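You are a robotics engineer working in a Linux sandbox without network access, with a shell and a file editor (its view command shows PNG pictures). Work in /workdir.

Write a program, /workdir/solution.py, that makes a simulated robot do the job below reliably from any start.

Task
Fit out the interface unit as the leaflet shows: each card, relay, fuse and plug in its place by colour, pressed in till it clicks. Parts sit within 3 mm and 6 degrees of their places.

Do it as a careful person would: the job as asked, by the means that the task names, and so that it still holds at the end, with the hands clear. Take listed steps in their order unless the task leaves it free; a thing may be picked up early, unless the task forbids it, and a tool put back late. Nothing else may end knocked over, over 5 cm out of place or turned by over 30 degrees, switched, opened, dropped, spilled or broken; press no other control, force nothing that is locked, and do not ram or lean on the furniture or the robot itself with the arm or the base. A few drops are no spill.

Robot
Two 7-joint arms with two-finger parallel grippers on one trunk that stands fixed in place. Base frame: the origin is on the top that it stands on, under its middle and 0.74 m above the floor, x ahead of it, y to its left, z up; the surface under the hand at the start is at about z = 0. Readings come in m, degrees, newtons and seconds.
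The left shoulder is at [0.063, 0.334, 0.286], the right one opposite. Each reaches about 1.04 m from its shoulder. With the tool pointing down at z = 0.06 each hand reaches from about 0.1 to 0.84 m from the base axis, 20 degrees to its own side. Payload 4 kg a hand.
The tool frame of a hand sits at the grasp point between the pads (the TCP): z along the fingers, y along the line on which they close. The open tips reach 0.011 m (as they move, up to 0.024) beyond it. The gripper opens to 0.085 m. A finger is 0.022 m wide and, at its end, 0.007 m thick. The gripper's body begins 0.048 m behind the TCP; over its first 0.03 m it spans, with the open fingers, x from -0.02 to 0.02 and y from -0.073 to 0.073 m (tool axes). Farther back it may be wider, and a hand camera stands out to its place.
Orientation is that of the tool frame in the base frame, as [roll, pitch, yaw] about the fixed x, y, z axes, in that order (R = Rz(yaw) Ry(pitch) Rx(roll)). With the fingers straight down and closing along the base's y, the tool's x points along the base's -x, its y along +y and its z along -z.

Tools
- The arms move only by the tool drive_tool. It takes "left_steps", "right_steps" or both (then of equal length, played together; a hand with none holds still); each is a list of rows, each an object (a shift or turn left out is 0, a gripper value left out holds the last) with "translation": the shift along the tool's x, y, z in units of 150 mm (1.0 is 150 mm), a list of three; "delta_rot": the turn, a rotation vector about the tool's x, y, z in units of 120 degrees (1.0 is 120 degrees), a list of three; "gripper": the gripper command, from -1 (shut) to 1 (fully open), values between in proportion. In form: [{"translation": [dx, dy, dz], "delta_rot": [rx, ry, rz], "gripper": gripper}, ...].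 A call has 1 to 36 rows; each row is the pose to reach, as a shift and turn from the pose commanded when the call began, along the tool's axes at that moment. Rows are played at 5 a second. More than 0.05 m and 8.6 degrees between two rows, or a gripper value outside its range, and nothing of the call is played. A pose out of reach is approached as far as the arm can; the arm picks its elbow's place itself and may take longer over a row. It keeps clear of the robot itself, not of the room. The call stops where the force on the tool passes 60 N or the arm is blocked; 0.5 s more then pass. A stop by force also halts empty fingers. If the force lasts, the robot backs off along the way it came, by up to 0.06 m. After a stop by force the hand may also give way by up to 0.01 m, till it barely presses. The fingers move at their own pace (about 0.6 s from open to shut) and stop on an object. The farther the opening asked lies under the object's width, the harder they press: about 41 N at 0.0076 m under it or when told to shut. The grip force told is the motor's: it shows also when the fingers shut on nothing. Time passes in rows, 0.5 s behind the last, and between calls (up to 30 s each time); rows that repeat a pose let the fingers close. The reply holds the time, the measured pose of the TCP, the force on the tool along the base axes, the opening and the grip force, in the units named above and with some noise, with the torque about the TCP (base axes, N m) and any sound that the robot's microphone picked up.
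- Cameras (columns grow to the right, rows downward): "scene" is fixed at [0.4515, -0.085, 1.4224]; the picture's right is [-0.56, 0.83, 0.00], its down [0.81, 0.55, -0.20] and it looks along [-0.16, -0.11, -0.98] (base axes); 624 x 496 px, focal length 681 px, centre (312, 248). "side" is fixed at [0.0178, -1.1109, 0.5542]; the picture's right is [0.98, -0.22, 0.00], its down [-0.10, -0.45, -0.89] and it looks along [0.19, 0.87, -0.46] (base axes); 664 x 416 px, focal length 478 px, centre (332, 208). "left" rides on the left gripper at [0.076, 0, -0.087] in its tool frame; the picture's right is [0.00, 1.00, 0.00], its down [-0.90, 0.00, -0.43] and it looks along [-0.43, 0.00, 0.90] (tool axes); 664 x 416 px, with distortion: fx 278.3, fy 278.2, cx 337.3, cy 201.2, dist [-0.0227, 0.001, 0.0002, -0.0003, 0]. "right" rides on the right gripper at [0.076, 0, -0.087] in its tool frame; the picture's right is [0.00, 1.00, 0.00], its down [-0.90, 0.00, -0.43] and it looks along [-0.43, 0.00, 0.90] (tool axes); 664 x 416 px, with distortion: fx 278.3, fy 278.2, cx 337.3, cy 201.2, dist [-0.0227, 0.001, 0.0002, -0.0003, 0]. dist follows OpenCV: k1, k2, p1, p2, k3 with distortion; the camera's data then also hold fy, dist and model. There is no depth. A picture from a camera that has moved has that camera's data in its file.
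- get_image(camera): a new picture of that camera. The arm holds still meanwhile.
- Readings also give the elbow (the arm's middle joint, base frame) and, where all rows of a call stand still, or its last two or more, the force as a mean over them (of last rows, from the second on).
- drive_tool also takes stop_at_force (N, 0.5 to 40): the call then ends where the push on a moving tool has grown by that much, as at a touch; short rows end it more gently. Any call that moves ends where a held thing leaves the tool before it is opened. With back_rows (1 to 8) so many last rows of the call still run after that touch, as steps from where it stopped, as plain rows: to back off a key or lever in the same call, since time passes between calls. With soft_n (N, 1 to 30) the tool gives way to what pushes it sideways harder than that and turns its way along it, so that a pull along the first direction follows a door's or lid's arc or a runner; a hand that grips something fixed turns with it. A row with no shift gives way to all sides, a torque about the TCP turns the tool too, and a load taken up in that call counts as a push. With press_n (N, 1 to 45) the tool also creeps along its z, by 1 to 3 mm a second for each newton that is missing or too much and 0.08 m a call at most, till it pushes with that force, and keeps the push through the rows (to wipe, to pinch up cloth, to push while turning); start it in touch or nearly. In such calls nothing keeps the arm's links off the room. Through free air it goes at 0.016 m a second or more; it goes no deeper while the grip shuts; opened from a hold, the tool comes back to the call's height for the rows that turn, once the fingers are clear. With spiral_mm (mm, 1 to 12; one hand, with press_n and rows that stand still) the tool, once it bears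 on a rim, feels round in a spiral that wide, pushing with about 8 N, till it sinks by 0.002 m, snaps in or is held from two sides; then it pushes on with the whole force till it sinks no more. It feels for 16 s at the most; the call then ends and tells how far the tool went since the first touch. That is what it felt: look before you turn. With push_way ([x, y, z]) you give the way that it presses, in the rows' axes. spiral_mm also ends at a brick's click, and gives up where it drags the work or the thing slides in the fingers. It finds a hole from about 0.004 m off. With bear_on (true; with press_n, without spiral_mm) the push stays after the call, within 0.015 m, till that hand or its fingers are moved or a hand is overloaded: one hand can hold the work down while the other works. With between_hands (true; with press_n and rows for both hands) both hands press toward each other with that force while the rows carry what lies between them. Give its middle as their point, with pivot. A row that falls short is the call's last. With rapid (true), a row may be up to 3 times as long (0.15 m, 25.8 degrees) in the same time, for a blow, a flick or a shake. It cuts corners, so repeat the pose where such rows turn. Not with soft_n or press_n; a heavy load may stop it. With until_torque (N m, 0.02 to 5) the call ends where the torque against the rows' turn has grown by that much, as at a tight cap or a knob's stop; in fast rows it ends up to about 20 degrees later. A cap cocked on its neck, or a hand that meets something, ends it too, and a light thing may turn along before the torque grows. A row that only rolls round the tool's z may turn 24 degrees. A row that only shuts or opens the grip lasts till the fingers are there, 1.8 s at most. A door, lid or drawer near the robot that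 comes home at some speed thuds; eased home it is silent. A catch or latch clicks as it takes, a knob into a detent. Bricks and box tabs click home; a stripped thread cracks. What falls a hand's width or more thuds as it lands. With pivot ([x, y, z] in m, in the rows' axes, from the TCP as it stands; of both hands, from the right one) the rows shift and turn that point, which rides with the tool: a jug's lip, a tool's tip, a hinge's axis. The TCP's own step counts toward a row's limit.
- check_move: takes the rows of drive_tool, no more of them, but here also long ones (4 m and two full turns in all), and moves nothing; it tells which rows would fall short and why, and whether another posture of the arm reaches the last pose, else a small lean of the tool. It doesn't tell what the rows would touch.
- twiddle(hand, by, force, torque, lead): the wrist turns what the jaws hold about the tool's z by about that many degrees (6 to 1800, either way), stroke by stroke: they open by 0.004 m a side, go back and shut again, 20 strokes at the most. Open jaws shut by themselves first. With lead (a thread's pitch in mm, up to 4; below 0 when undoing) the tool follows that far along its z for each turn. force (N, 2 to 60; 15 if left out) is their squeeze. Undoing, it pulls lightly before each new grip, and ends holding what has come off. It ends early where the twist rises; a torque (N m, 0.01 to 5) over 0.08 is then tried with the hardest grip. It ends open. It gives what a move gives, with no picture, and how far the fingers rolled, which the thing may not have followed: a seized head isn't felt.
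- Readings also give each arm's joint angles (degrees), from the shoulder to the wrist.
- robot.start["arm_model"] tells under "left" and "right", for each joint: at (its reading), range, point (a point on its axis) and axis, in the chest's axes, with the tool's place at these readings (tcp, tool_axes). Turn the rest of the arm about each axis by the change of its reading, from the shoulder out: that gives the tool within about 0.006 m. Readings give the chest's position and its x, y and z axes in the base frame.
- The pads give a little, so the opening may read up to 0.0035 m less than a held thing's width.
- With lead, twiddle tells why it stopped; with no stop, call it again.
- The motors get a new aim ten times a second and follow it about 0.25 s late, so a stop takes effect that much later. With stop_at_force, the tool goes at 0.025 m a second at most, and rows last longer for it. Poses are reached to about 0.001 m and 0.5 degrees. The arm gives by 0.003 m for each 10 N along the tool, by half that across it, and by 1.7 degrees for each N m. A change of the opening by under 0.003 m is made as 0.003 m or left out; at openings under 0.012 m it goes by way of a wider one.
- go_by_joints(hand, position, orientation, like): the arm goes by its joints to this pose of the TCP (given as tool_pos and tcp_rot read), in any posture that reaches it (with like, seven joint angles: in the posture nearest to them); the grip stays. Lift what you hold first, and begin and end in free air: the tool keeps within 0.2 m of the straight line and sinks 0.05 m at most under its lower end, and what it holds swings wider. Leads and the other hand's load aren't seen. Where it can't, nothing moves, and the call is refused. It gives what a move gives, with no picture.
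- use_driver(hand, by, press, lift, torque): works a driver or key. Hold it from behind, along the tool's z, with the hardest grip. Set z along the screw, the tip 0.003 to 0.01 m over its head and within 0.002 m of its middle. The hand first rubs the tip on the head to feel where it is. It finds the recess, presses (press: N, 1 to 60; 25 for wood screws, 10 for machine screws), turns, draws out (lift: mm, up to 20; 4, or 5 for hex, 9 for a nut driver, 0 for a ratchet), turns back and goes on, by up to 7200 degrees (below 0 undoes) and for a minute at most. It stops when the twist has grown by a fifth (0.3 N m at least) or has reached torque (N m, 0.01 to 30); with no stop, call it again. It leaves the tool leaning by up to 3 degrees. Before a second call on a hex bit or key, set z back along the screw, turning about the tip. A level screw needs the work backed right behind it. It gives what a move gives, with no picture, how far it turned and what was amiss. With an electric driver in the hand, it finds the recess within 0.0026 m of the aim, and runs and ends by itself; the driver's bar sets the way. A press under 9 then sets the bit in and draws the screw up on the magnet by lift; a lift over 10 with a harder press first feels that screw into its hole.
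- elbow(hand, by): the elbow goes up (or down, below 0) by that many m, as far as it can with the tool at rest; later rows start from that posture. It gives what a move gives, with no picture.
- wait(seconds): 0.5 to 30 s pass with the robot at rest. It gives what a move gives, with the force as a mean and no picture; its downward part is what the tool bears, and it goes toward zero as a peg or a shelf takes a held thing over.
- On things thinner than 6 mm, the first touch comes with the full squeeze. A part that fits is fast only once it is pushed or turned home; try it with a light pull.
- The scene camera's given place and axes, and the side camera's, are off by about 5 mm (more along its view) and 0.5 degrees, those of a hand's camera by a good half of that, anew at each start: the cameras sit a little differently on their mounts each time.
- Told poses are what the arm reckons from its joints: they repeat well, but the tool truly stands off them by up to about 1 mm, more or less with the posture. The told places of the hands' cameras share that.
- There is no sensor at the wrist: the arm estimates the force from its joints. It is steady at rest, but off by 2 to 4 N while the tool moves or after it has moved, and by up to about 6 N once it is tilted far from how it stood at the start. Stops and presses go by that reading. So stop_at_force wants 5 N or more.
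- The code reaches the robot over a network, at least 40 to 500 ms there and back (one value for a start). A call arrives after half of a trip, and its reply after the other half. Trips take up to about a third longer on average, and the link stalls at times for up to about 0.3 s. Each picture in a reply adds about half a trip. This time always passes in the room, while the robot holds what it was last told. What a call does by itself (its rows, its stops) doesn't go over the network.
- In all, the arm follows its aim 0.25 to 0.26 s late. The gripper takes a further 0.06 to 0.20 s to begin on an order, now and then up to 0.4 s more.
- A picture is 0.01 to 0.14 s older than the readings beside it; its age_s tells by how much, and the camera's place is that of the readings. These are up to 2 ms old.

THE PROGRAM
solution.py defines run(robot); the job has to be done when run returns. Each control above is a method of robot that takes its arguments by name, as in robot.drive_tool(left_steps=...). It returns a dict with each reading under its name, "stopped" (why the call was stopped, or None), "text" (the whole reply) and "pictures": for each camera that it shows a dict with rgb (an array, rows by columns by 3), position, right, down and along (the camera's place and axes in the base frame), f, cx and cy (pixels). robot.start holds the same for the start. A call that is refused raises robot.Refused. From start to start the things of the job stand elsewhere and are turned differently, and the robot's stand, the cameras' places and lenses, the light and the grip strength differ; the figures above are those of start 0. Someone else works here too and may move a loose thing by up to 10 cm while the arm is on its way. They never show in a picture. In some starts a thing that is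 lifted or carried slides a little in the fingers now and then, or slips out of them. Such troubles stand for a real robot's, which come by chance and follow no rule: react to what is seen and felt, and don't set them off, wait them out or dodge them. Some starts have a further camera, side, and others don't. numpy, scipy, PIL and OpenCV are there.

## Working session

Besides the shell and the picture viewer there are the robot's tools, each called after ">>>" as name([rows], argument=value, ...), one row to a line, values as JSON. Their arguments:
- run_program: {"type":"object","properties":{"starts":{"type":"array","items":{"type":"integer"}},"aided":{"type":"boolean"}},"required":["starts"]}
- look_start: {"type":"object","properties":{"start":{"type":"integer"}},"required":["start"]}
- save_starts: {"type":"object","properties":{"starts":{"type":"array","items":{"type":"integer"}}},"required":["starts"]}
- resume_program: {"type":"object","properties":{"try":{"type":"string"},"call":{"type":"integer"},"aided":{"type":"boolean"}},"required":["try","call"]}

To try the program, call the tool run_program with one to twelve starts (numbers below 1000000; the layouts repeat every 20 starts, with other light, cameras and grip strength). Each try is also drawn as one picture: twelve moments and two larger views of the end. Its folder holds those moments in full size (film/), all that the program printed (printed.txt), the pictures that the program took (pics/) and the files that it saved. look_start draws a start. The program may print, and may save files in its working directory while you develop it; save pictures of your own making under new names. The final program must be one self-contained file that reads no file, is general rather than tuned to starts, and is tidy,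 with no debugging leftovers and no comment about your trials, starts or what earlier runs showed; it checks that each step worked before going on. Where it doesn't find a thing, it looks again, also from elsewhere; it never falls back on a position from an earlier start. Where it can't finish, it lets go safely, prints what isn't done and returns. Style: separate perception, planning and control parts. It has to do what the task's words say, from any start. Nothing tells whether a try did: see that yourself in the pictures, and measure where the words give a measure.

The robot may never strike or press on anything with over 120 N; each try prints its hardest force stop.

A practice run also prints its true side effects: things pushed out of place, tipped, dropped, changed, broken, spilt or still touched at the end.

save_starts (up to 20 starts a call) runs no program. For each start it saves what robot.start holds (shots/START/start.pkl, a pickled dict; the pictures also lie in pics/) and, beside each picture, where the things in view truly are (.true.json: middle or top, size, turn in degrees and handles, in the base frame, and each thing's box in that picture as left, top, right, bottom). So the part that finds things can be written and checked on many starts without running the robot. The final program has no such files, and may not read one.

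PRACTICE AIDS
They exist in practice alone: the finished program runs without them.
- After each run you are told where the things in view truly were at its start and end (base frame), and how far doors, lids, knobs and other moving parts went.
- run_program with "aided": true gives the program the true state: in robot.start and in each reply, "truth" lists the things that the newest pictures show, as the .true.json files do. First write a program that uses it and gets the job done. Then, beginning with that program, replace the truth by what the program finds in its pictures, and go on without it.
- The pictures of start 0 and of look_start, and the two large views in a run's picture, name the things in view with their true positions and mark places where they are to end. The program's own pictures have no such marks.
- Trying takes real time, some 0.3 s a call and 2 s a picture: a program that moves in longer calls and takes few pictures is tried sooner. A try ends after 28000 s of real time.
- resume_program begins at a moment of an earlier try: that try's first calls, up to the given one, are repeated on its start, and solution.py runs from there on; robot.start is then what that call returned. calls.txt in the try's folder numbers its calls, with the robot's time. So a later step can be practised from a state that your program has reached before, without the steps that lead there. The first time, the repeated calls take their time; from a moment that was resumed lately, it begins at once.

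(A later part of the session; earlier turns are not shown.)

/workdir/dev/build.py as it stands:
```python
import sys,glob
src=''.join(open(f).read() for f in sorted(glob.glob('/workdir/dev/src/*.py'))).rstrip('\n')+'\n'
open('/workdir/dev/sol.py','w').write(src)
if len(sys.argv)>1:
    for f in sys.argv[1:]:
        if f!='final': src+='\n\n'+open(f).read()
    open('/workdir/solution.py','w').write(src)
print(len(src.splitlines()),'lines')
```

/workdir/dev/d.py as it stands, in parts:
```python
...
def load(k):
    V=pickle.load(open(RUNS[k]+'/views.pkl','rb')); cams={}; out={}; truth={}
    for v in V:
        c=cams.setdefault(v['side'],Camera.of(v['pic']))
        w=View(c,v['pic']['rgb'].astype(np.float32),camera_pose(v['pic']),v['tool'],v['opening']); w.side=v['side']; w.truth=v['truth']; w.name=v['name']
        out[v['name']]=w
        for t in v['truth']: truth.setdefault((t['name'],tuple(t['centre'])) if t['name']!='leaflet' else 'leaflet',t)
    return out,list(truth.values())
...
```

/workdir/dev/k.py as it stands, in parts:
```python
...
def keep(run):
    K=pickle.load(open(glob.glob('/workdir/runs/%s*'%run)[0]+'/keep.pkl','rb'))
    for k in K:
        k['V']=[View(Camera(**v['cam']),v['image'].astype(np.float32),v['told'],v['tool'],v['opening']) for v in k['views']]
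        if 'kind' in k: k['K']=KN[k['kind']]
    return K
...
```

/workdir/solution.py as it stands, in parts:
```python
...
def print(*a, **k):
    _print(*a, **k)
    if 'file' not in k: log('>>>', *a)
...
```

View /workdir/view/k.png

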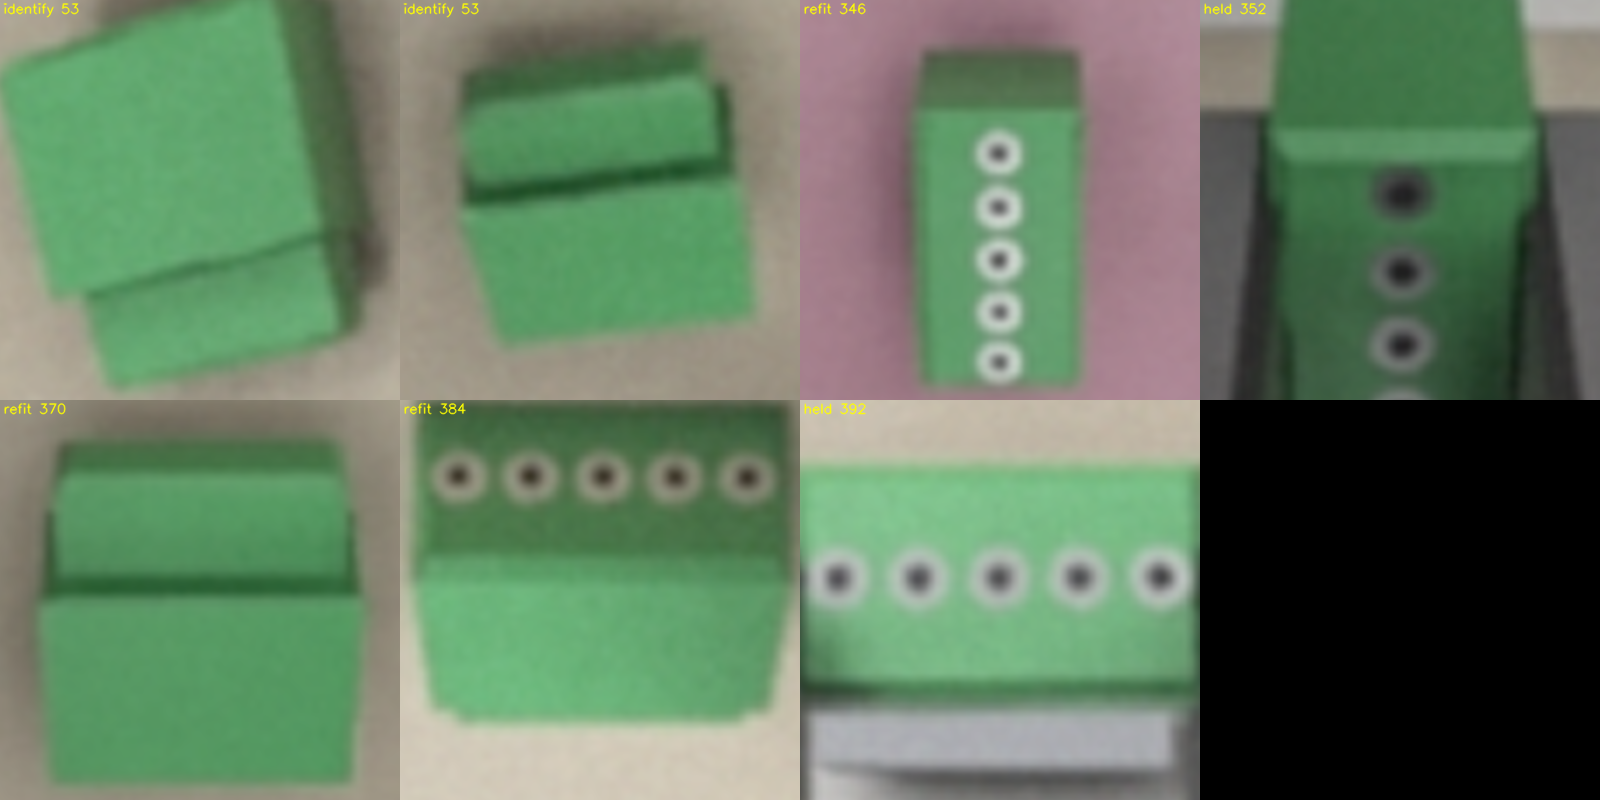

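View /workdir/view/m.png

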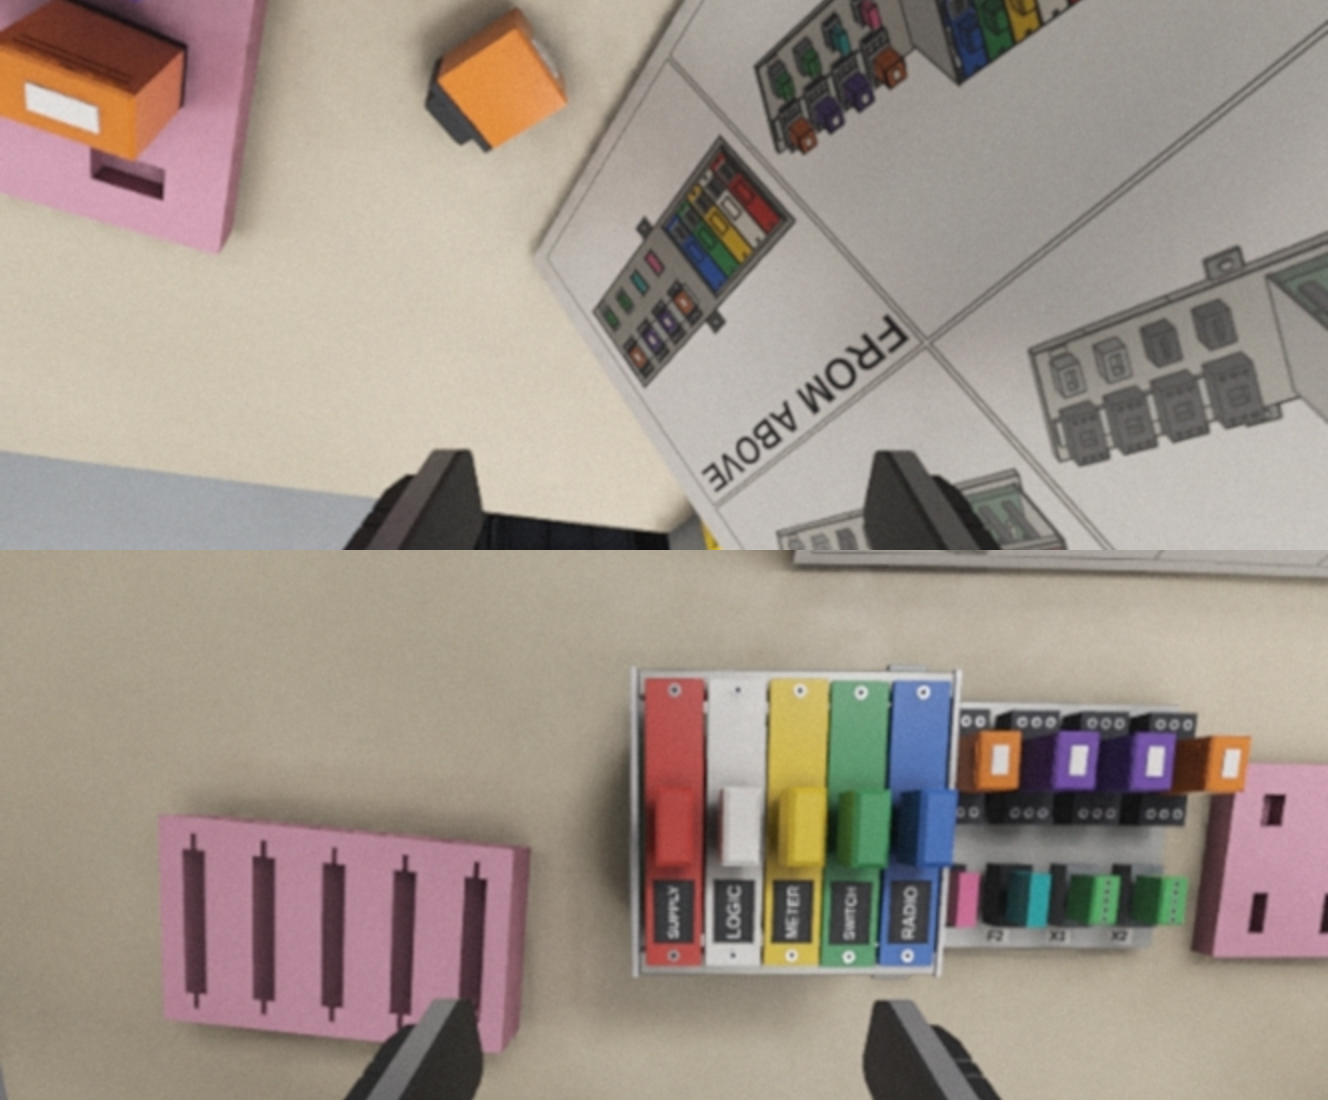

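```bash
cd /workdir && python3 - <<'E'
import pickle, glob, collections
C=collections.Counter()
for p in sorted(glob.glob('runs/*/keep.pkl')):
    try: K=pickle.load(open(p,'rb'))
    except Exception: continue
    seen=set()
    for k in K:
        for t in k.get('truth') or []:
            kind=t['name'].split()[-1]
            z={'relay':.047,'fuse':.0325,'plug':.0325}.get(kind)
            if z and abs(t['centre'][2]-z)<.0015 and t.get('tilt',0)<6:
                seen.add((kind,round(t['centre'][1],2),int(round(t['yaw']/90)*90)))
    for s in seen: C[s[0],s[2]]+=1
print(C)
E
grep -l "does not click" runs/0[345]*/log.txt; python3 dev/build.py final; sed -n 1,213p solution.py
```

```text
Counter({('relay', -90): 89, ('fuse', -90): 46, ('plug', -90): 23, ('relay', 90): 5})
runs/031_start113/log.txt
runs/031_start117/log.txt
runs/035_start203/log.txt
runs/046_start216/log.txt
2103 lines
"""Fit out the interface unit as its leaflet shows.

The program surveys the bench with the hand cameras, calibrates them on the unit, reads the leaflet and then fits
the cards, relays, fuses and plugs in the leaflet's order. Each part is found by fitting a box model to pictures,
taken with a grip that is clear both where it lies and where it goes, and pressed in until it clicks. It is
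then pressed once more from above, which rights it if it sits aslant and tells whether it is fully home.

Lengths are in millimetres and angles in degrees; a pose is a 4 x 4 matrix in the base frame.
"""
import heapq
import itertools
from collections import Counter
from contextlib import suppress
from dataclasses import dataclass, field, replace
from functools import cached_property, lru_cache, partial

import cv2
import numpy as np
from scipy.optimize import least_squares, linear_sum_assignment
from scipy.spatial.transform import Rotation

# ======================================================================================================================
# Geometry
# ======================================================================================================================

UP = np.array([0.0, 0.0, 1.0])


def pose_of(rotation=np.eye(3), position=(0, 0, 0)):
    rotation, position = np.asarray(rotation, float), np.asarray(position, float)
    pose = np.zeros(np.broadcast_shapes(rotation.shape[:-2], position.shape[:-1]) + (4, 4))
    pose[..., :3, :3], pose[..., :3, 3], pose[..., 3, 3] = rotation, position, 1
    return pose


def shift(x=0.0, y=0.0, z=0.0):
    return pose_of(position=(x, y, z))


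def turn(axis, degrees):
    angles = np.asarray(degrees, float)
    matrices = Rotation.from_euler(axis, angles.reshape(-1, 1), degrees=True).as_matrix()
    return pose_of(matrices.reshape(angles.shape + (3, 3)))


def flat_pose(x, y, yaw):
    return shift(x, y) @ turn("z", yaw)


def heading(pose):
    return np.degrees(np.arctan2(pose[1, 0], pose[0, 0]))


def swivelled(pose, angles):
    """The pose turned about the vertical through its origin, once for each angle."""
    return shift(*pose[:3, 3]) @ turn("z", angles) @ pose_of(pose[:3, :3])


def twist(vector):
    """The pose of a small motion, given as a shift and a rotation vector."""
    return pose_of(Rotation.from_rotvec(vector[..., 3:], degrees=True).as_matrix(), vector[..., :3])


def twist_of(pose):
    return np.r_[pose[:3, 3], Rotation.from_matrix(pose[:3, :3]).as_rotvec(degrees=True)]


def inverse(pose):
    back = np.swapaxes(pose[..., :3, :3], -1, -2)
    return pose_of(back, -(back @ pose[..., :3, 3:])[..., 0])


def apply(pose, points):
    return np.asarray(points, float) @ pose[:3, :3].T + pose[:3, 3]


def raised(pose, height):
    return shift(z=height) @ pose


def unit(vectors):
    return vectors / (np.linalg.norm(vectors, axis=-1, keepdims=True) + 1e-12)


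def angles_to(ways, way):
    return np.degrees(np.arccos(np.clip(ways @ unit(way), -1, 1)))


def difference(a, b):
    """Distance and angle between two poses."""
    step = twist_of(inverse(a) @ b)
    return np.linalg.norm(step[:3]), np.linalg.norm(step[3:])


def ramp(values, low, high):
    return np.clip((values - low) / (high - low), 0, 1)


class Solids:
    """A set of boxes, each with a pose, half sizes and a radius by which it is rounded out."""

    def __init__(self, poses=(), half=(), radius=0.0):
        self.poses = np.asarray(poses, float).reshape(-1, 4, 4)
        self.half = np.asarray(half, float).reshape(-1, 3)
        self.radius = np.broadcast_to(np.asarray(radius, float), len(self.half))

    def __add__(self, other):
        return Solids(np.r_[self.poses, other.poses], np.r_[self.half, other.half], np.r_[self.radius, other.radius])

    def __len__(self):
        return len(self.half)

    def __getitem__(self, index):
        return Solids(self.poses[index], self.half[index], self.radius[index])

    def at(self, pose):
        """The boxes moved by a pose, or a copy of them for each of a column of poses."""
        copies = pose.size // 16
        return Solids(pose @ self.poses, np.tile(self.half, (copies, 1)), np.tile(self.radius, copies))

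    def grown(self, margin):
        return Solids(self.poses, self.half, self.radius + margin)

    def near(self, point, distance):
        local = ((point - self.poses[:, :3, 3])[:, None] @ self.poses[:, :3, :3])[:, 0]
        return self[np.linalg.norm(local - np.clip(local, -self.half, self.half), axis=1) < distance + self.radius]

    def corners(self):
        signs = np.array(list(itertools.product((-1, 1), repeat=3)))
        local = signs * (self.half + self.radius[:, None])[:, None]
        return local @ np.swapaxes(self.poses[:, :3, :3], 1, 2) + self.poses[:, None, :3, 3]

    def surface(self):
        """Points spread over all faces, with their normals, the area each stands for and the box it belongs to."""
        face = np.array(list(itertools.product(np.linspace(-0.8, 0.8, 5), np.linspace(-0.8, 0.8, 5), (-1, 1))))
        local = np.concatenate([np.roll(face, turns, axis=1) for turns in range(3)])
        outward, axes = np.trunc(local), np.swapaxes(self.poses[:, :3, :3], 1, 2)
        points = (local * self.half[:, None]) @ axes + self.poses[:, None, :3, 3]
        areas = np.where(outward == 0, 0.4 * self.half[:, None], 1).prod(-1)
        boxes = np.arange(areas.size) // len(local)
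        return points.reshape(-1, 3), (outward @ axes).reshape(-1, 3), areas.ravel(), boxes

    def entries(self, eyes, ways):
        """For each box and each ray, how many of its ways the ray goes from its eye till it enters the box, or inf."""
        rotations, half = self.poses[:, :3, :3], (self.half + self.radius[:, None] - 0.15)[:, None]
        starts = ((eyes - self.poses[:, None, :3, 3]) @ rotations).astype(np.float32)
        rates = 1 / ((ways @ rotations).astype(np.float32) + np.float32(1e-12))
        spans, middles = half.astype(np.float32) * np.abs(rates), -starts * rates
        enter, leave = np.maximum.reduce((middles - spans).T), np.minimum.reduce((middles + spans).T)
        return np.where((enter < leave) & (leave > 0), enter, np.inf).T

    def depths(self, eye, points):
        """For each point, how far the first box is that the eye sees in its direction; 1 is as far as the point."""
        parts = np.array_split(points - eye, len(points) // 4000 + 1)
        return np.concatenate([self.entries(eye, ways).min(0, initial=np.inf) for ways in parts])

    def hide(self, eye, points):
        return self.depths(eye, points) < 1

    def gaps(self, poses, body, cap=40.0):
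        """Least distance to a body for each row of poses (rows x boxes of the body), capped, by separating axes."""
        if len(poses) > 400:
            return np.concatenate([self.gaps(rows, body, cap) for rows in np.array_split(poses, len(poses) // 400 + 1)])
        result = np.full(len(poses), float(cap))
        if not len(self) or not len(poses):
            return result
        centres = poses[..., :3, 3].reshape(-1, 3)
        local = (centres[None] - self.poses[:, None, :3, 3]) @ self.poses[:, :3, :3]
        outside = local - np.clip(local, -self.half[:, None], self.half[:, None])
        size = np.tile(np.linalg.norm(body.half, axis=1) + body.radius, len(poses))
        own, other = np.nonzero(np.linalg.norm(outside, axis=-1) - size - self.radius[:, None] < cap)
        row, box = np.divmod(other, len(body))
        axes = np.swapaxes(poses[row, box, :3, :3], 1, 2) @ self.poses[own, :3, :3]
        crossed = np.cross(np.eye(3)[None, :, None], axes[:, None]).reshape(-1, 9, 3)
        tests = unit(np.concatenate([np.broadcast_to(np.eye(3), axes.shape), axes, crossed,
                                     outside[own, other][:, None]], axis=1))
        apart = (np.abs(tests @ local[own, other][..., None]) - np.abs(tests) @ self.half[own][..., None]
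                 - np.abs(tests @ np.swapaxes(axes, 1, 2)) @ body.half[box][..., None])[..., 0]
        apart[np.linalg.norm(tests, axis=-1) < 0.5] = -np.inf
        np.minimum.at(result, row, apart.max(1) - self.radius[own] - body.radius[box])
        return result


def box(xs, ys, zs, radius=0.0):
    """A box from its extents; a single number stands for a size that is centred on zero."""
    limits = np.array([(-e / 2, e / 2) if np.isscalar(e) else sorted(e) for e in (xs, ys, zs)], float)
    return Solids(shift(*limits.mean(1)), np.diff(limits, axis=1)[:, 0] / 2, radius)


def joined(solids):
    return sum(solids, Solids())


def box_edges(solids):
    pairs = [(a, a | bit) for a in range(8) for bit in (1, 2, 4) if not a & bit]
    return solids.corners()[:, pairs].reshape(-1, 2, 3)


def outline(points):
    points = np.asarray(points, float)
    return np.stack([points, np.roll(points, -1, axis=0)], axis=1)


def rectangle(x, y, z, width, length):
    return outline([(x + a * width / 2, y + b * length / 2, z) for a, b in ((-1, -1), (1, -1), (1, 1), (-1, 1))])


def ring(x, y, z, radius, sides=6):
    angles = np.arange(sides) * 2 * np.pi / sides
    reach = radius / np.cos(np.pi / sides)
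    return outline(np.c_[x + reach * np.cos(angles), y + reach * np.sin(angles), np.full(sides, z)])
```

```bash
cd /workdir && grep -B24 -A3 "does not click" runs/046_start216/log.txt | cut -c1-170; echo; for r in 051_start246 051_start247 051_start242; do echo $r; grep -E -B3 -A3 " press [0-9.]+ [0-9]" runs/$r/log.txt | grep -E "held|press|==" | cut -c1-140; done
```

```text
 852.0 #331   press 45.0  [-0.3 -0.2 -0.8] z 42.6 F [5.4, -0.7, 43.3] w 29.6 None 
 854.1 #332   move short [-3.2  0.2 14.1] ang 1.8
 855.3 #334 held pink fuse sup 0.25 agr 0.55 seen 0.84 moved [ 1.1 -0.1  1.3 -0.   0.1  0. ] truth None
 855.3 #334  sight [ 0.1 -0.   0. ]
 862.5 #338   press 18.0  [-0.9 -0.1 -5.6] z 58.4 F [1.3, -3.4, 17.9] w 29.6 None 
 865.3 #339   press 36.0  [-0.1  0.1 -0.6] z 57.8 F [3.7, -3.3, 34.0] w 29.6 None 
 870.6 #340   press 36.0 3 [ 1.6 -3.3 -7.7] z 50.1 F [0.7, 0.6, 0.7] w 29.6 None : it sank and bears again, or is held from two sides; the commanded pose is now 
 873.4 #341   press 36.0  [ 0.1 -0.9 -1.1] z 49.0 F [2.4, -3.6, 35.4] w 29.6 None 
 882.3 #342   press 36.0 3 [ 1.1 -0.3 -4.2] z 44.8 F [0.0, 0.1, 1.6] w 29.6 None : it sank and bears again, or is held from two sides; the commanded pose is now 
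 885.0 #343   press 36.0  [-0.1 -0.1 -0.2] z 44.6 F [3.3, 0.4, 35.8] w 29.6 None 
 901.9 #344   press 36.0 5 [5.9 0.2 0.3] z 44.9 F [9.1, 5.8, 9.1] w 29.6 None 
 904.7 #345   press 45.0  [-0.1 -0.1 -0.3] z 44.6 F [11.9, 6.0, 47.5] w 29.6 None 
 906.8 #346   move short [ 3.5 -0.2 12.8] ang 0.6
 907.9 #348 held pink fuse sup 0.20 agr 0.50 seen 0.87 moved [ 0.9  0.1  1.2 -0.   0.   0. ] truth None
 907.9 #348  sight [0.3 0.  0.1]
 915.0 #352   press 18.0  [ -0.3  -0.8 -13.8] z 50.6 F [1.5, -1.6, 18.0] w 29.9 None 
 917.8 #353   press 36.0  [-0.1 -1.  -6.2] z 44.4 F [2.7, -6.6, 31.7] w 28.9 None 
 934.7 #354   press 36.0 3 [-3.6  0.5  1.7] z 46.1 F [-0.6, -1.2, 12.3] w 28.9 None 
 937.5 #355   press 36.0  [-0.1 -0.3 -1.8] z 44.3 F [1.6, -5.5, 38.5] w 28.9 None 
 954.4 #356   press 36.0 3 [ 9.4 -1.4  3.3] z 47.6 F [1.4, 4.4, 0.9] w 28.9 None 
 957.1 #357   press 36.0  [-0.5  1.6 -2. ] z 45.6 F [5.4, 8.1, 35.1] w 28.9 None 
 974.1 #358   press 36.0 5 [ 2.5 -0.9  1.4] z 47.0 F [-0.4, 8.2, 13.0] w 28.9 None 
 976.8 #359   press 45.0  [ 0.1  0.9 -1.7] z 45.3 F [-1.5, 3.4, 43.0] w 28.9 None 
 979.0 #360   move short [-1.8  4.2 12.8] ang 1.2
 980.2 #361 >>> Setback: the pink fuse does not click into its socket.
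1028.6 #380 locate (array([ 490.4, -292.7]), np.float64(-94.5))
1028.6 #380 locate (array([178.7, 102.6]), np.float64(-72.2))
1028.6 #380 locate (array([ 299.1, -491.2]), np.float64(-90.0))

051_start246
 175.9 #67 held red card sup 0.67 agr 0.82 seen 0.56 moved [ 0.5  0.5  0.4  0.  -0.  -0.1] truth None
 185.1 #71   press 18.0  [ 0.   0.4 -4.3] z 152.7 F [-0.9, -6.0, 16.4] w 30.0 None 
 199.7 #72   press 36.0 3 [ 0.6  1.6 -7.3] z 145.4 F [2.3, -0.3, 2.0] w 30.0 snap : it sank and bears again, or is held from two sides; the 
 202.5 #74 == socket 1 white card  right  cost 1.7 grip 1.5 w 30 tilt 22/20 cam+0.3 [270.9 285.8] cpu 42
 218.8 #84 held white card sup 0.71 agr 0.54 seen 0.75 moved [ 0.6 -0.   0.3 -0.   0.2 -0. ] truth None
 228.2 #88   press 18.0  [-0.6  0.5 -3. ] z 153.2 F [-1.8, -4.2, 16.5] w 30.0 None 
 238.0 #89   press 36.0 3 [ 0.9 -1.1 -7.7] z 145.5 F [2.3, 0.4, 2.6] w 30.3 snap : it sank and bears again, or is held from two sides; the c
 241.4 #91 == socket 2 yellow card  left  cost 1.8 grip 1.0 w 30 tilt 1/0 cam-0.0 [270.8 260.4] cpu 44
 271.6 #103 held yellow card sup 0.58 agr 0.89 seen 0.81 moved [-0.2  0.1  0.1 -0.1  0.2 -0. ] truth None
 492.5 #218 held purple relay sup 0.62 agr 0.86 seen 0.74 moved [-0.5 -0.9 -0.2  0.  -0.3 -0. ] truth None
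 498.9 #222   press 18.0  [ 0.3  0.4 -0.8] z 80.9 F [-0.1, -4.3, 18.8] w 28.1 None 
 505.6 #223   press 36.0 3 [-0.8 -2.  -8. ] z 72.9 F [0.9, 0.7, 1.2] w 28.1 snap : it sank and bears again, or is held from two sides; the c
 515.8 #230   press 26.0  [ 0.9  1.1 -1.6] z 93.4 F [-2.1, -6.6, 26.7] w 0.0 None 
 552.1 #244 held purple relay sup 0.45 agr 0.79 seen 0.87 moved [-0.2  0.2 -0.1 -0.   0.   0. ] truth None
 558.2 #248   press 18.0  [-0.1 -0.4 -0.4] z 71.7 F [0.0, 0.3, 18.9] w 28.1 None 
 564.2 #249   press 36.0 3 [ 0.5 -1.5 -6.8] z 64.9 F [2.9, -0.7, 2.4] w 28.1 snap  it sank and bears again, or is held from two sides; the c
 577.5 #257   press 26.0  [ 0.5 -0.4 -2. ] z 93.1 F [-1.1, 3.1, 25.8] w 0.0 None 
051_start247
 232.9 #92 held white card sup 0.62 agr 0.70 seen 0.85 moved [ 0.6  0.5  2.  -0.  -0.4 -0.1] truth None
 242.0 #96   press 18.0  [ 0.2  0.1 -5.2] z 152.6 F [-3.0, 2.6, 17.5] w 30.1 None 
 249.2 #97   press 36.0 3 [-0.2  0.9 -4.6] z 148.0 F [0.3, 2.4, 1.7] w 30.1 snap : it sank and bears again, or is held from two sides; the c
 252.6 #99 == socket 2 yellow card  right  cost 1.3 grip 1.0 w 30 tilt 2/0 cam-0.0 [320.  -91.1] cpu 43
 269.9 #108 held yellow card sup 0.62 agr 0.90 seen 0.83 moved [ 0.1  0.1  4.7 -0.  -0.6 -0.1] truth None
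 305.6 #126 held green card sup 0.56 agr 0.86 seen 0.82 moved [ 0.2 -0.2  0.1 -0.   0.  -0.1] truth None
 314.6 #130   press 18.0  [-0.1  0.  -3.8] z 152.3 F [-4.4, 1.5, 17.0] w 30.1 None 
 322.8 #131   press 36.0 3 [-0.4  1.1 -6.9] z 145.4 F [-0.6, 1.7, 2.1] w 30.1 snap : it sank and bears again, or is held from two sides; the
 325.7 #133 == socket 4 blue card  right  cost 1.3 grip 1.0 w 30 tilt 2/0 cam-0.0 [ 320.3 -141.9] cpu 46
 343.3 #142 held blue card sup 0.55 agr 0.91 seen 0.81 moved [-0.1 -0.1 -0.  -0.1 -0.1  0.2] truth None
 352.4 #146   press 18.0  [ 0.   0.1 -3. ] z 152.0 F [-4.1, 0.6, 15.9] w 30.1 None 
 357.1 #147   press 36.0 3 [-0.3  0.6 -7.1] z 144.9 F [0.6, 0.8, 1.8] w 30.1 snap : it sank and bears again, or is held from two sides; the 
 367.3 #154   press 26.0  [ 0.4  0.6 -3. ] z 160.8 F [-3.4, -3.4, 26.2] w 0.0 None 
 658.6 #314 held pink fuse sup 0.36 agr 0.92 seen 0.80 moved [-0.3  0.  -0.1 -0.  -0.   0. ] truth None
 664.7 #318   press 18.0  [ 0.  -0.5 -1.1] z 63.5 F [1.9, -0.8, 17.2] w 30.1 None 
 669.8 #319   press 36.0 3 [ -1.2  -1.7 -12.5] z 51.0 F [0.1, 0.8, 1.9] w 30.1 snap : it sank and bears again, or is held from two sides; th
 685.2 #328   press 26.0  [ 0.5  1.4 -2.7] z 72.4 F [-4.7, 3.1, 24.5] w 0.0 None 
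051_start242
 286.7 #120 held green card sup 0.57 agr 0.79 seen 0.81 moved [-0.4  0.2  0.  -0.1  0.2  0. ] truth None
 295.8 #124   press 18.0  [ 0.2  0.2 -3.3] z 153.7 F [-1.5, -4.1, 16.3] w 29.9 None 
 303.4 #125   press 36.0 3 [ 0.  -0.7 -4.7] z 149.0 F [-0.2, -0.5, 1.6] w 29.9 snap : it sank and bears again, or is held from two sides; th
 306.4 #127 == socket 4 blue card  right  cost 2.0 grip 1.5 w 30 tilt 22/20 cam+0.3 [320.9  59. ] cpu 48
 325.1 #138 held blue card sup 0.55 agr 0.80 seen 0.73 moved [-0.8  0.1 -0.5  0.   0.7 -0. ] truth None
 408.4 #186 held orange relay sup 0.51 agr 0.84 seen 0.79 moved [ 0.2 -0.4 10.6  0.  -0.1  0. ] truth None
 414.8 #190   press 18.0  [ 0.3  0.7 -3.9] z 89.9 F [-5.0, -2.5, 18.4] w 28.1 None 
 420.0 #191   press 36.0 3 [-0.1 -1.2 -7.3] z 82.6 F [-1.3, 0.3, 1.5] w 28.1 snap : it sank and bears again, or is held from two sides; the 
 429.7 #198   press 26.0  [ 0.3 -0.9 -2.2] z 93.3 F [-5.4, -4.8, 27.2] w 0.0 None 
 789.5 #392 held green plug sup 0.53 agr 0.80 seen 0.85 moved [ 0.8 -0.6  0.8  0.   0.1 -0. ] truth None
 795.8 #396   press 18.0  [-0.8  0.1 -1.6] z 62.8 F [-3.5, 1.6, 17.7] w 26.8 None 
 800.6 #397   press 36.0 3 [ -0.3   0.5 -10.8] z 52.0 F [-1.4, 1.4, 2.8] w 27.3 snap : it sank and bears again, or is held from two sides; t
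 812.9 #404   press 26.0  [ 0.5 -0.3 -0.9] z 71.1 F [-4.4, -1.3, 25.6] w 0.0 None 
```

```bash
cd /workdir && cat dev/src/20_view.py dev/src/21_colour.py dev/src/22_fit.py
```

```text
# ======================================================================================================================
# Perception: pictures
# ======================================================================================================================


def camera_pose(picture):
    axes = np.array([picture["right"], picture["down"], picture["along"]], float).T
    return pose_of(Rotation.from_matrix(axes).as_matrix(), 1000 * np.array(picture["position"], float))


@dataclass(eq=False)
class Camera:
    """What is learnt about a hand camera: its lens, how it truly sits on its mount, and its colour cast."""
    focal: np.ndarray
    centre: np.ndarray
    distortion: np.ndarray
    size: np.ndarray
    correction: np.ndarray = field(default_factory=lambda: np.eye(4))
    gains: np.ndarray = field(default_factory=lambda: np.ones(3))

    @classmethod
    def of(cls, picture):
        return cls(np.array([picture["f"], picture.get("fy", picture["f"])]),
                   np.array([picture["cx"], picture["cy"]]) - 0.5, np.array(picture.get("dist", np.zeros(5))),
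                   np.array(picture["rgb"].shape[1::-1]))

    def pixels(self, points):
        """Where points given in the camera's frame show; those far outside the picture are kept outside."""
        x, y = np.moveaxis(np.clip(points[..., :2] / np.maximum(points[..., 2:], 1e-3), -2, 2), -1, 0)
        k1, k2, p1, p2, k3 = self.distortion
        r2 = x * x + y * y
        stretch = 1 + r2 * (k1 + r2 * (k2 + r2 * k3))
        return self.centre + self.focal * np.stack([x * stretch + 2 * p1 * x * y + p2 * (r2 + 2 * x * x),
                                                    y * stretch + 2 * p2 * x * y + p1 * (r2 + 2 * y * y)], axis=-1)

    def frames(self, pixels, border=0):
        return ((pixels >= border) & (pixels <= self.size - 1 - border)).all(-1)


@dataclass(eq=False)
class View:
    """A picture from a hand camera, with the hand as it stood."""
    camera: Camera
    image: np.ndarray
    told_pose: np.ndarray
    tool: np.ndarray
    opening: float
    likenesses: dict = field(default_factory=dict)

    @property
    def pose(self):
        return self.told_pose @ self.camera.correction

    @property
    def eye(self):
        return self.pose[:3, 3]

    @cached_property
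    def hand(self):
        return (fingers(self.opening) + finger_links(self.opening)).at(self.tool)

    def colours(self):
        """Hue, saturation and brightness of each pixel, with the colour cast and the exposure taken out."""
        smooth = cv2.GaussianBlur(self.image.astype(np.float32), (0, 0), 0.6) * self.camera.gains.astype(np.float32)
        hue, saturation, brightness = cv2.split(cv2.cvtColor(smooth, cv2.COLOR_RGB2HSV))
        return hue, saturation, brightness / np.percentile(brightness[::4, ::4], 75)

    def pixels(self, points):
        return self.camera.pixels(apply(inverse(self.pose), points))

    def sample(self, image, pixels, smooth=cv2.INTER_LINEAR):
        return cv2.remap(np.asarray(image, np.float32), pixels.astype(np.float32), None, smooth)

    def sees(self, points, blockers=Solids(), border=3):
        """For each point, whether it is in the picture and hidden neither by the hand nor by the blockers."""
        seen = self.camera.frames(self.pixels(points), border)
        seen[seen] = ~(self.hand.grown(1.5) + blockers).hide(self.eye, points[seen])
        return seen


# ======================================================================================================================
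# Perception: colours, and searching for a shape by them
# ======================================================================================================================

BENCH_TINT = np.array([0.05, 0.0, -0.11])   # log of the bench top's red, green and blue over its green, in white light
# For each paint: its hue, by how much the light may change that, and the saturation from which on a pixel is clearly
# not the bench or something grey.
PAINTS = {"red": (2, 12, 0.4), "orange": (27, 12, 0.45), "yellow": (51, 12, 0.45), "green": (128, 17, 0.18),
          "teal": (183, 12, 0.2), "blue": (218, 12, 0.35), "purple": (263, 12, 0.2), "pink": (334, 12, 0.36),
          "rose": (336, 12, 0.16)}


def balance_camera(view):
    """Takes the camera's colour cast from the commonest tint on the bench."""
    spots = np.array([(x, y, 0.0) for x in range(0, 440, 5) for y in range(-450, 450, 5)])
    samples = view.sample(view.image, view.pixels(spots[view.sees(spots, ROBOT_BULK)])[None])[0]
    logs = np.log(samples[samples.max(1) < max(250, np.percentile(samples.max(1), 20))] + 1)
    tints = (logs - logs[:, 1:2])[logs[:, 1] > np.median(logs[:, 1]) - 0.3]
    crowds = [np.sum(np.linalg.norm(tints - tint, axis=1) < 0.04) for tint in tints[::20]]
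    nearby = np.linalg.norm(tints - tints[::20][np.argmax(crowds)], axis=1) < 0.05
    view.camera.gains = np.exp(BENCH_TINT - tints[nearby].mean(0))


def likeness(view, finish):
    """For each pixel, how much it looks like the finish (or like any one of a tuple of them), from 0 to 1."""
    if finish not in view.likenesses:
        hue, saturation, brightness = view.colours()
        if isinstance(finish, tuple):
            values = np.max([likeness(view, one) for one in finish], axis=0)
        elif finish == "dark":
            values = ramp(brightness, 0.65, 0.48) * ramp(saturation, 0.45, 0.3)
        elif finish == "ink":
            values = np.maximum(ramp(brightness, 0.8, 0.65), ramp(saturation, 0.2, 0.3))
        elif finish in ("grey", "white"):
            least = (0.5, 0.62) if finish == "grey" else (0.85, 1.0)
            values = ramp(saturation, 0.105, 0.07) * ramp(brightness, *least)
        elif finish == "bench":
            values = ramp(np.abs(hue - 42), 25, 15) * ramp(saturation, 0.07, 0.105) * ramp(saturation, 0.3, 0.22)
        else:
            middle, leeway, least = PAINTS[finish]
            astray = np.abs((hue - middle + 180) % 360 - 180)
            values = ramp(astray, leeway + 9, leeway) * ramp(saturation, 0.7 * least, least)
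        view.likenesses[finish] = np.rint(255 * values).astype(np.uint8)
    return view.likenesses[finish] * np.float32(1 / 255)


def agreement(views, shape, pose, paint, blockers=Solids()):
    """The share of the shape's visible surface that has the colours it should have."""
    points, normals, areas, boxes = shape.solids.at(pose).surface()
    matching = total = 0.0
    for view in views:
        weights = areas * ramp((unit(view.eye - points) * normals).sum(1), 0.2, 1)
        weights[weights > 0] *= view.sees(points[weights > 0], blockers + shape.solids.at(pose))
        for i, finish in enumerate(shape.finishes):
            if finish:
                image = likeness(view, paint if finish == "paint" else finish)
                values = view.sample(image, view.pixels(points)[None])[0]
                matching, total = matching + values @ (weights * (boxes == i)), total + weights @ (boxes == i)
    return matching / (total + 1.0)


def silhouette(solids, eye, level, origin, cell, size):
    """The boxes as the eye sees them on a level plane: for each cell the index of the nearest box, or -1."""
    corners = solids.corners()
    cells = (eye + (corners - eye) * (level - eye[2]) / (corners[..., 2:] - eye[2]))[..., :2] - origin
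    image = np.zeros((size, size), np.uint8)
    order = np.lexsort((-np.linalg.norm(solids.poses[:, :3, 3] - eye, axis=1), corners[..., 2].max(1).round()))
    for i in order:
        cv2.fillConvexPoly(image, cv2.convexHull((cells[i] * 16 / cell).astype(np.int32)), int(i) + 1, shift=4)
    return image.astype(int) - 1


def search(views, shape, poses, radius, level, cell, blockers=Solids(), paint=None):
    """Slides a shape over the views, as they show a level plane, up to the radius from each of the poses.

    Returns the best match for each pose, best first, with the area (square mm) whose colours speak for it less the
    area that speaks against it.
    """
    finishes = [paint if finish == "paint" else finish for finish in shape.finishes]
    corners = np.concatenate([shape.solids.at(pose).corners().reshape(-1, 3) for pose in poses])
    centre = (corners.min(0) + corners.max(0))[:2] / 2
    half = int(1.2 * np.abs(corners[:, :2] - centre).max() / cell) + 6
    slack = np.ceil(np.broadcast_to(radius, 2) / cell).astype(int)
    axes = [centre[i] + cell * np.arange(-half - slack[i], half + slack[i] + 1) for i in range(2)]
    spots = np.stack([*np.meshgrid(*axes), np.full((len(axes[1]), len(axes[0])), level)], axis=-1)
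    scores = np.zeros((len(poses), 2 * slack[1] + 1, 2 * slack[0] + 1), np.float32)
    for view in views:
        seen = view.sees(spots.reshape(-1, 3), blockers).reshape(spots.shape[:2]).astype(np.float32)
        pixels = view.pixels(spots)
        maps = {finish: view.sample(likeness(view, finish), pixels) * seen for finish in set(finishes) - {None}}
        for score, pose in zip(scores, poses):
            drawn = silhouette(shape.solids.at(pose), view.eye, level, centre - half * cell, cell, 2 * half + 1)
            for finish, values in maps.items():
                mask = np.array([own == finish for own in finishes] + [False], np.float32)[drawn]
                score += cv2.matchTemplate(2 * values - seen, mask, cv2.TM_CCORR)
            if paint:
                covered = (drawn >= 0).astype(np.float32)
                rim = cv2.dilate(covered, np.ones((9, 9))) - covered
                score -= cv2.matchTemplate(maps[paint], rim, cv2.TM_CCORR)
    offsets = [(np.unravel_index(score.argmax(), score.shape)[::-1] - slack) * cell for score in scores]
    return sorted(((score.max() * cell ** 2 / len(views), shift(*offset) @ pose)
                   for score, offset, pose in zip(scores, offsets, poses)), key=lambda match: -match[0])


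def search_widely(views, shape, pose, radius, swivel, level, **options):
    """A wide search for a large shape, and finer ones from there, where the shape's perspective is right."""
    pose = search(views, shape, swivelled(pose, np.arange(-swivel, swivel + 1, 5)), radius, level, 5, **options)[0][1]
    pose = search(views, shape, swivelled(pose, np.arange(-8, 9, 2)), 50, level, 3, **options)[0][1]
    return search(views, shape, swivelled(pose, np.arange(-2, 2.1, 0.5)), 6, level, 2, **options)[0][1]


def unexplained(view, finish, points, lookalikes):
    """How much the view shows the finish at each point, where no known thing with that finish is in line with it."""
    values = view.sample(cv2.blur(likeness(view, finish), (3, 3)), view.pixels(points))
    values[values > 0] *= np.isinf(lookalikes.depths(view.eye, points[values > 0]))
    return values


def paint_centre(views, finish, place, size, blockers, lookalikes):
    """The middle of the space near a place that has the finish in all views; None if there is no such space."""
    cells = place + size * np.array(list(itertools.product(np.linspace(-1, 1, 31), repeat=3)))
    cells = cells[cells[:, 2] > 0]
    seen = np.array([view.sees(cells, blockers) for view in views])
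    values = np.array([unexplained(view, finish, cells[None], lookalikes)[0] for view in views])
    weights = np.where(seen, 0.1 + 0.9 * values, 0.5).prod(0) * ((values * seen > 0.3).sum(0) > 1)
    if weights.sum() < 1:
        return None
    centre = place
    for reach in size * np.array([1.5, 0.9, 0.7, 0.7]):
        centre = np.average(cells, 0, weights * np.exp(-(np.linalg.norm(cells - centre, axis=1) / reach) ** 4) + 1e-9)
    return centre


def search_freely(views, kind, colour, centre, blockers, lookalikes):
    """Poses, best first, in which a part that is turned any way about the centre explains the colours in the views."""
    finishes = [colour if finish == "paint" else finish for finish in kind.finishes]
    disc = np.array([(x, y, 0) for x in range(-11, 12) for y in range(-11, 12) if np.hypot(x, y) < 11.5])
    rays = []
    for view in views:
        points = centre + disc @ view.pose[:3, :3].T * kind.height / 13
        points = points[view.sees(points)]
        values = [2 * view.sample(cv2.blur(likeness(view, finish), (3, 3)), view.pixels(points)[None])[0] - 1
                  if finish else np.zeros(len(points)) for finish in finishes]
        worth = np.array([0.4 if finish in ("dark", "grey") else 1.0 for finish in finishes])[:, None]
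        worth = worth * np.where(np.isinf(lookalikes.depths(view.eye, points)) | (np.array(values) < 0), 1, 0.2)
        rays.append((view.eye, points - view.eye, blockers.depths(view.eye, points), values * worth))

    def score(poses):
        total = 0
        for eye, ways, limits, values in rays:
            entries = kind.solids.at(poses[:, None]).entries(eye, ways).reshape(len(poses), len(values), -1)
            total += (values[entries.argmin(1), np.arange(len(ways))] * (entries.min(1) < limits)).sum(1)
        return total

    dice = np.random.default_rng(0)
    turns = Rotation.from_quat(dice.normal(size=(1200, 4))).as_matrix()
    poses = pose_of(turns, centre) @ shift(*-kind.heart)
    scores = np.concatenate([score(some) for some in np.array_split(poses, 40)])
    for count, spread in ((50, 1.0), (40, 0.8), (30, 0.6), (20, 0.5), (14, 0.4), (10, 0.3), (8, 0.2), (8, 0.15)):
        best, poses, scores = kind.distinct(poses[np.argsort(-scores)], count), [], []
        for pose in best:
            steps = dice.normal(size=(30, 6)) * spread * np.repeat([kind.height / 11, 12], 3)
            tried = np.r_[pose[None], pose @ shift(*kind.heart) @ twist(steps) @ shift(*-kind.heart)]
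            values = score(tried)
            poses.append(tried[values.argmax()])
            scores.append(values.max())
        poses, scores = np.array(poses), np.array(scores)
    return poses[np.argsort(-scores)]


# ======================================================================================================================
# Perception: fitting a model to the edges in pictures
# ======================================================================================================================

MOUNT_SPREAD = np.array([2, 2, 2, 0.2, 0.2, 0.2])


@dataclass
class Fit:
    """A fitted pose, with three shares that tell how far to trust it."""
    pose: np.ndarray
    seen: float = 0.0        # of the model's edges, those in view
    support: float = 0.0     # of the edges in view, those that showed
    agreement: float = 0.0   # of the surface in view, what has the right colour

    @property
    def merit(self):
        return self.support * self.agreement


def edge_samples(view, shape, pose, blockers):
    """Points along the edges that should show in the view, their normals in the picture, and their share of all."""
    ends = apply(pose, shape.edges)
    spans = np.diff(view.pixels(ends), axis=1)[:, 0]
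    counts = np.clip(np.linalg.norm(spans, axis=1) / 3, 0, 40).round().astype(int)
    edge = np.repeat(np.arange(len(ends)), counts)
    along = (np.arange(len(edge)) - (np.cumsum(counts) - counts)[edge] + 0.75) / (counts[edge] + 0.5)
    points = ends[edge, 0] + (ends[edge, 1] - ends[edge, 0]) * along[:, None]
    facing = ~shape.solids.at(pose).hide(view.eye, points)
    points, edge = points[facing], edge[facing]
    seen = view.sees(points, blockers, 6)
    return points[seen], unit(spans[edge[seen]]) @ [[0, 1], [-1, 0]], seen.sum() / max(len(seen), 1)


def nearest_edges(view, pixels, normals, reach):
    """How far along its normal each pixel is from an edge in the picture, and how distinct that edge is (0 to 1)."""
    steps = np.arange(-reach - 1, reach + 1.01, 0.5)
    lines = pixels[:, None] + normals[:, None] * steps[:, None]
    tangents = (normals @ [[0, 1], [-1, 0]])[:, None]
    strips = np.concatenate([lines + side * tangents for side in (-1, 0, 1)], axis=1)
    profiles = np.mean(np.split(view.sample(view.image, strips, cv2.INTER_CUBIC), 3, axis=1), 0)
    slopes = np.linalg.norm(profiles[:, 2:] - profiles[:, :-2], axis=-1) / np.sqrt(3)
    before, here, after, steps = slopes[:, :-2], slopes[:, 1:-1], slopes[:, 2:], steps[2:-2]
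    merits = ((here >= before) & (here > after) & (here > 2.5)) * np.sqrt(here) * np.exp(-1.4 * (steps / reach) ** 2)
    best = np.arange(len(pixels)), merits.argmax(1)
    offsets = steps[best[1]] + 0.25 * (before - after)[best] / np.minimum((before - 2 * here + after)[best], -1e-6)
    return offsets, ramp(here[best], 2, 10) * (merits[best] > 0)


def fit_edges(views, shape, pose, frame, spread, paint=None, blockers=Solids(), reaches=(4, 2.5, 1.5)):
    """Moves a shape, along and about the axes of the frame by about the spread, until its edges lie on those seen."""
    spread = np.asarray(spread, float)
    free = np.flatnonzero(spread)
    state, result = np.zeros(6), Fit(pose)

    def place(values):
        return frame @ twist(values) @ inverse(frame) @ pose

    for reach in reaches:
        current, targets, shares = place(state), [], []
        for view in views:
            points, normals, share = edge_samples(view, shape, current, blockers)
            shares.append(share)
            if len(points):
                offsets, weights = nearest_edges(view, view.pixels(points), normals, reach)
                goals = (view.pixels(points) * normals).sum(1) + offsets
                targets.append((view, apply(inverse(current), points), normals, goals, weights))
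        if not targets:
            break

        def errors(values):
            moved = place(values)
            return np.concatenate([(view.pixels(apply(moved, points)) * normals).sum(1) - goals
                                   for view, points, normals, goals, _ in targets])

        start, weights = errors(state), np.concatenate([target[-1] for target in targets])
        slopes = np.array([errors(state + 0.01 * np.eye(6)[i]) - start for i in free]).T / 0.01
        prior, step = np.diag(spread[free] ** -2.0), np.zeros(len(free))
        for scale in reach * np.array([0.8, 0.6, 0.4, 0.3, 0.3, 0.3]):
            weighted = slopes.T * weights / (1 + ((start + slopes @ step) / scale) ** 2) ** 2
            step = np.linalg.solve(weighted @ slopes + prior, -weighted @ start - prior @ state[free])
        state[free] += step
        support = np.mean(weights * np.exp(-((start + slopes @ step) / 0.7) ** 2))
        result = Fit(place(state), max(shares), support)
    result.agreement = agreement(views, shape, result.pose, paint, blockers)
    return result


def fit_upright(views, shape, pose, slide, swivel, rise=0.0, lean=0.0, **options):
    """Fits a shape that rests on something level: it may slide, swivel, rise and lean by about so much."""
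    return fit_edges(views, shape, pose, shift(*pose[:3, 3]), (slide, slide, rise, lean, lean, swivel), **options)


def correct_mount(views, fits):
    """Corrects the mount of the views' camera so that its fits of the unit agree on one level pose.

    Returns that pose, and by how many pixels the views still disagree with it.
    """
    camera, points = views[0].camera, UNIT.edges.reshape(-1, 3)
    seen = [points[view.sees(apply(fit.pose, points))][::6] for view, fit in zip(views, fits)]
    targets = [view.pixels(apply(fit.pose, own)) for view, fit, own in zip(views, fits, seen)]

    def errors(values):
        camera.correction = twist(values[3:])
        return np.concatenate([(view.pixels(apply(flat_pose(*values[:3]), own)) - target).ravel()
                               for view, own, target in zip(views, seen, targets)] + [values[3:] / MOUNT_SPREAD])

    first = fits[0].pose
    values = least_squares(errors, np.r_[first[:2, 3], heading(first), np.zeros(6)], loss="soft_l1").x
    return flat_pose(*values[:3]), np.sqrt(np.mean(errors(values)[:-6] ** 2))
```

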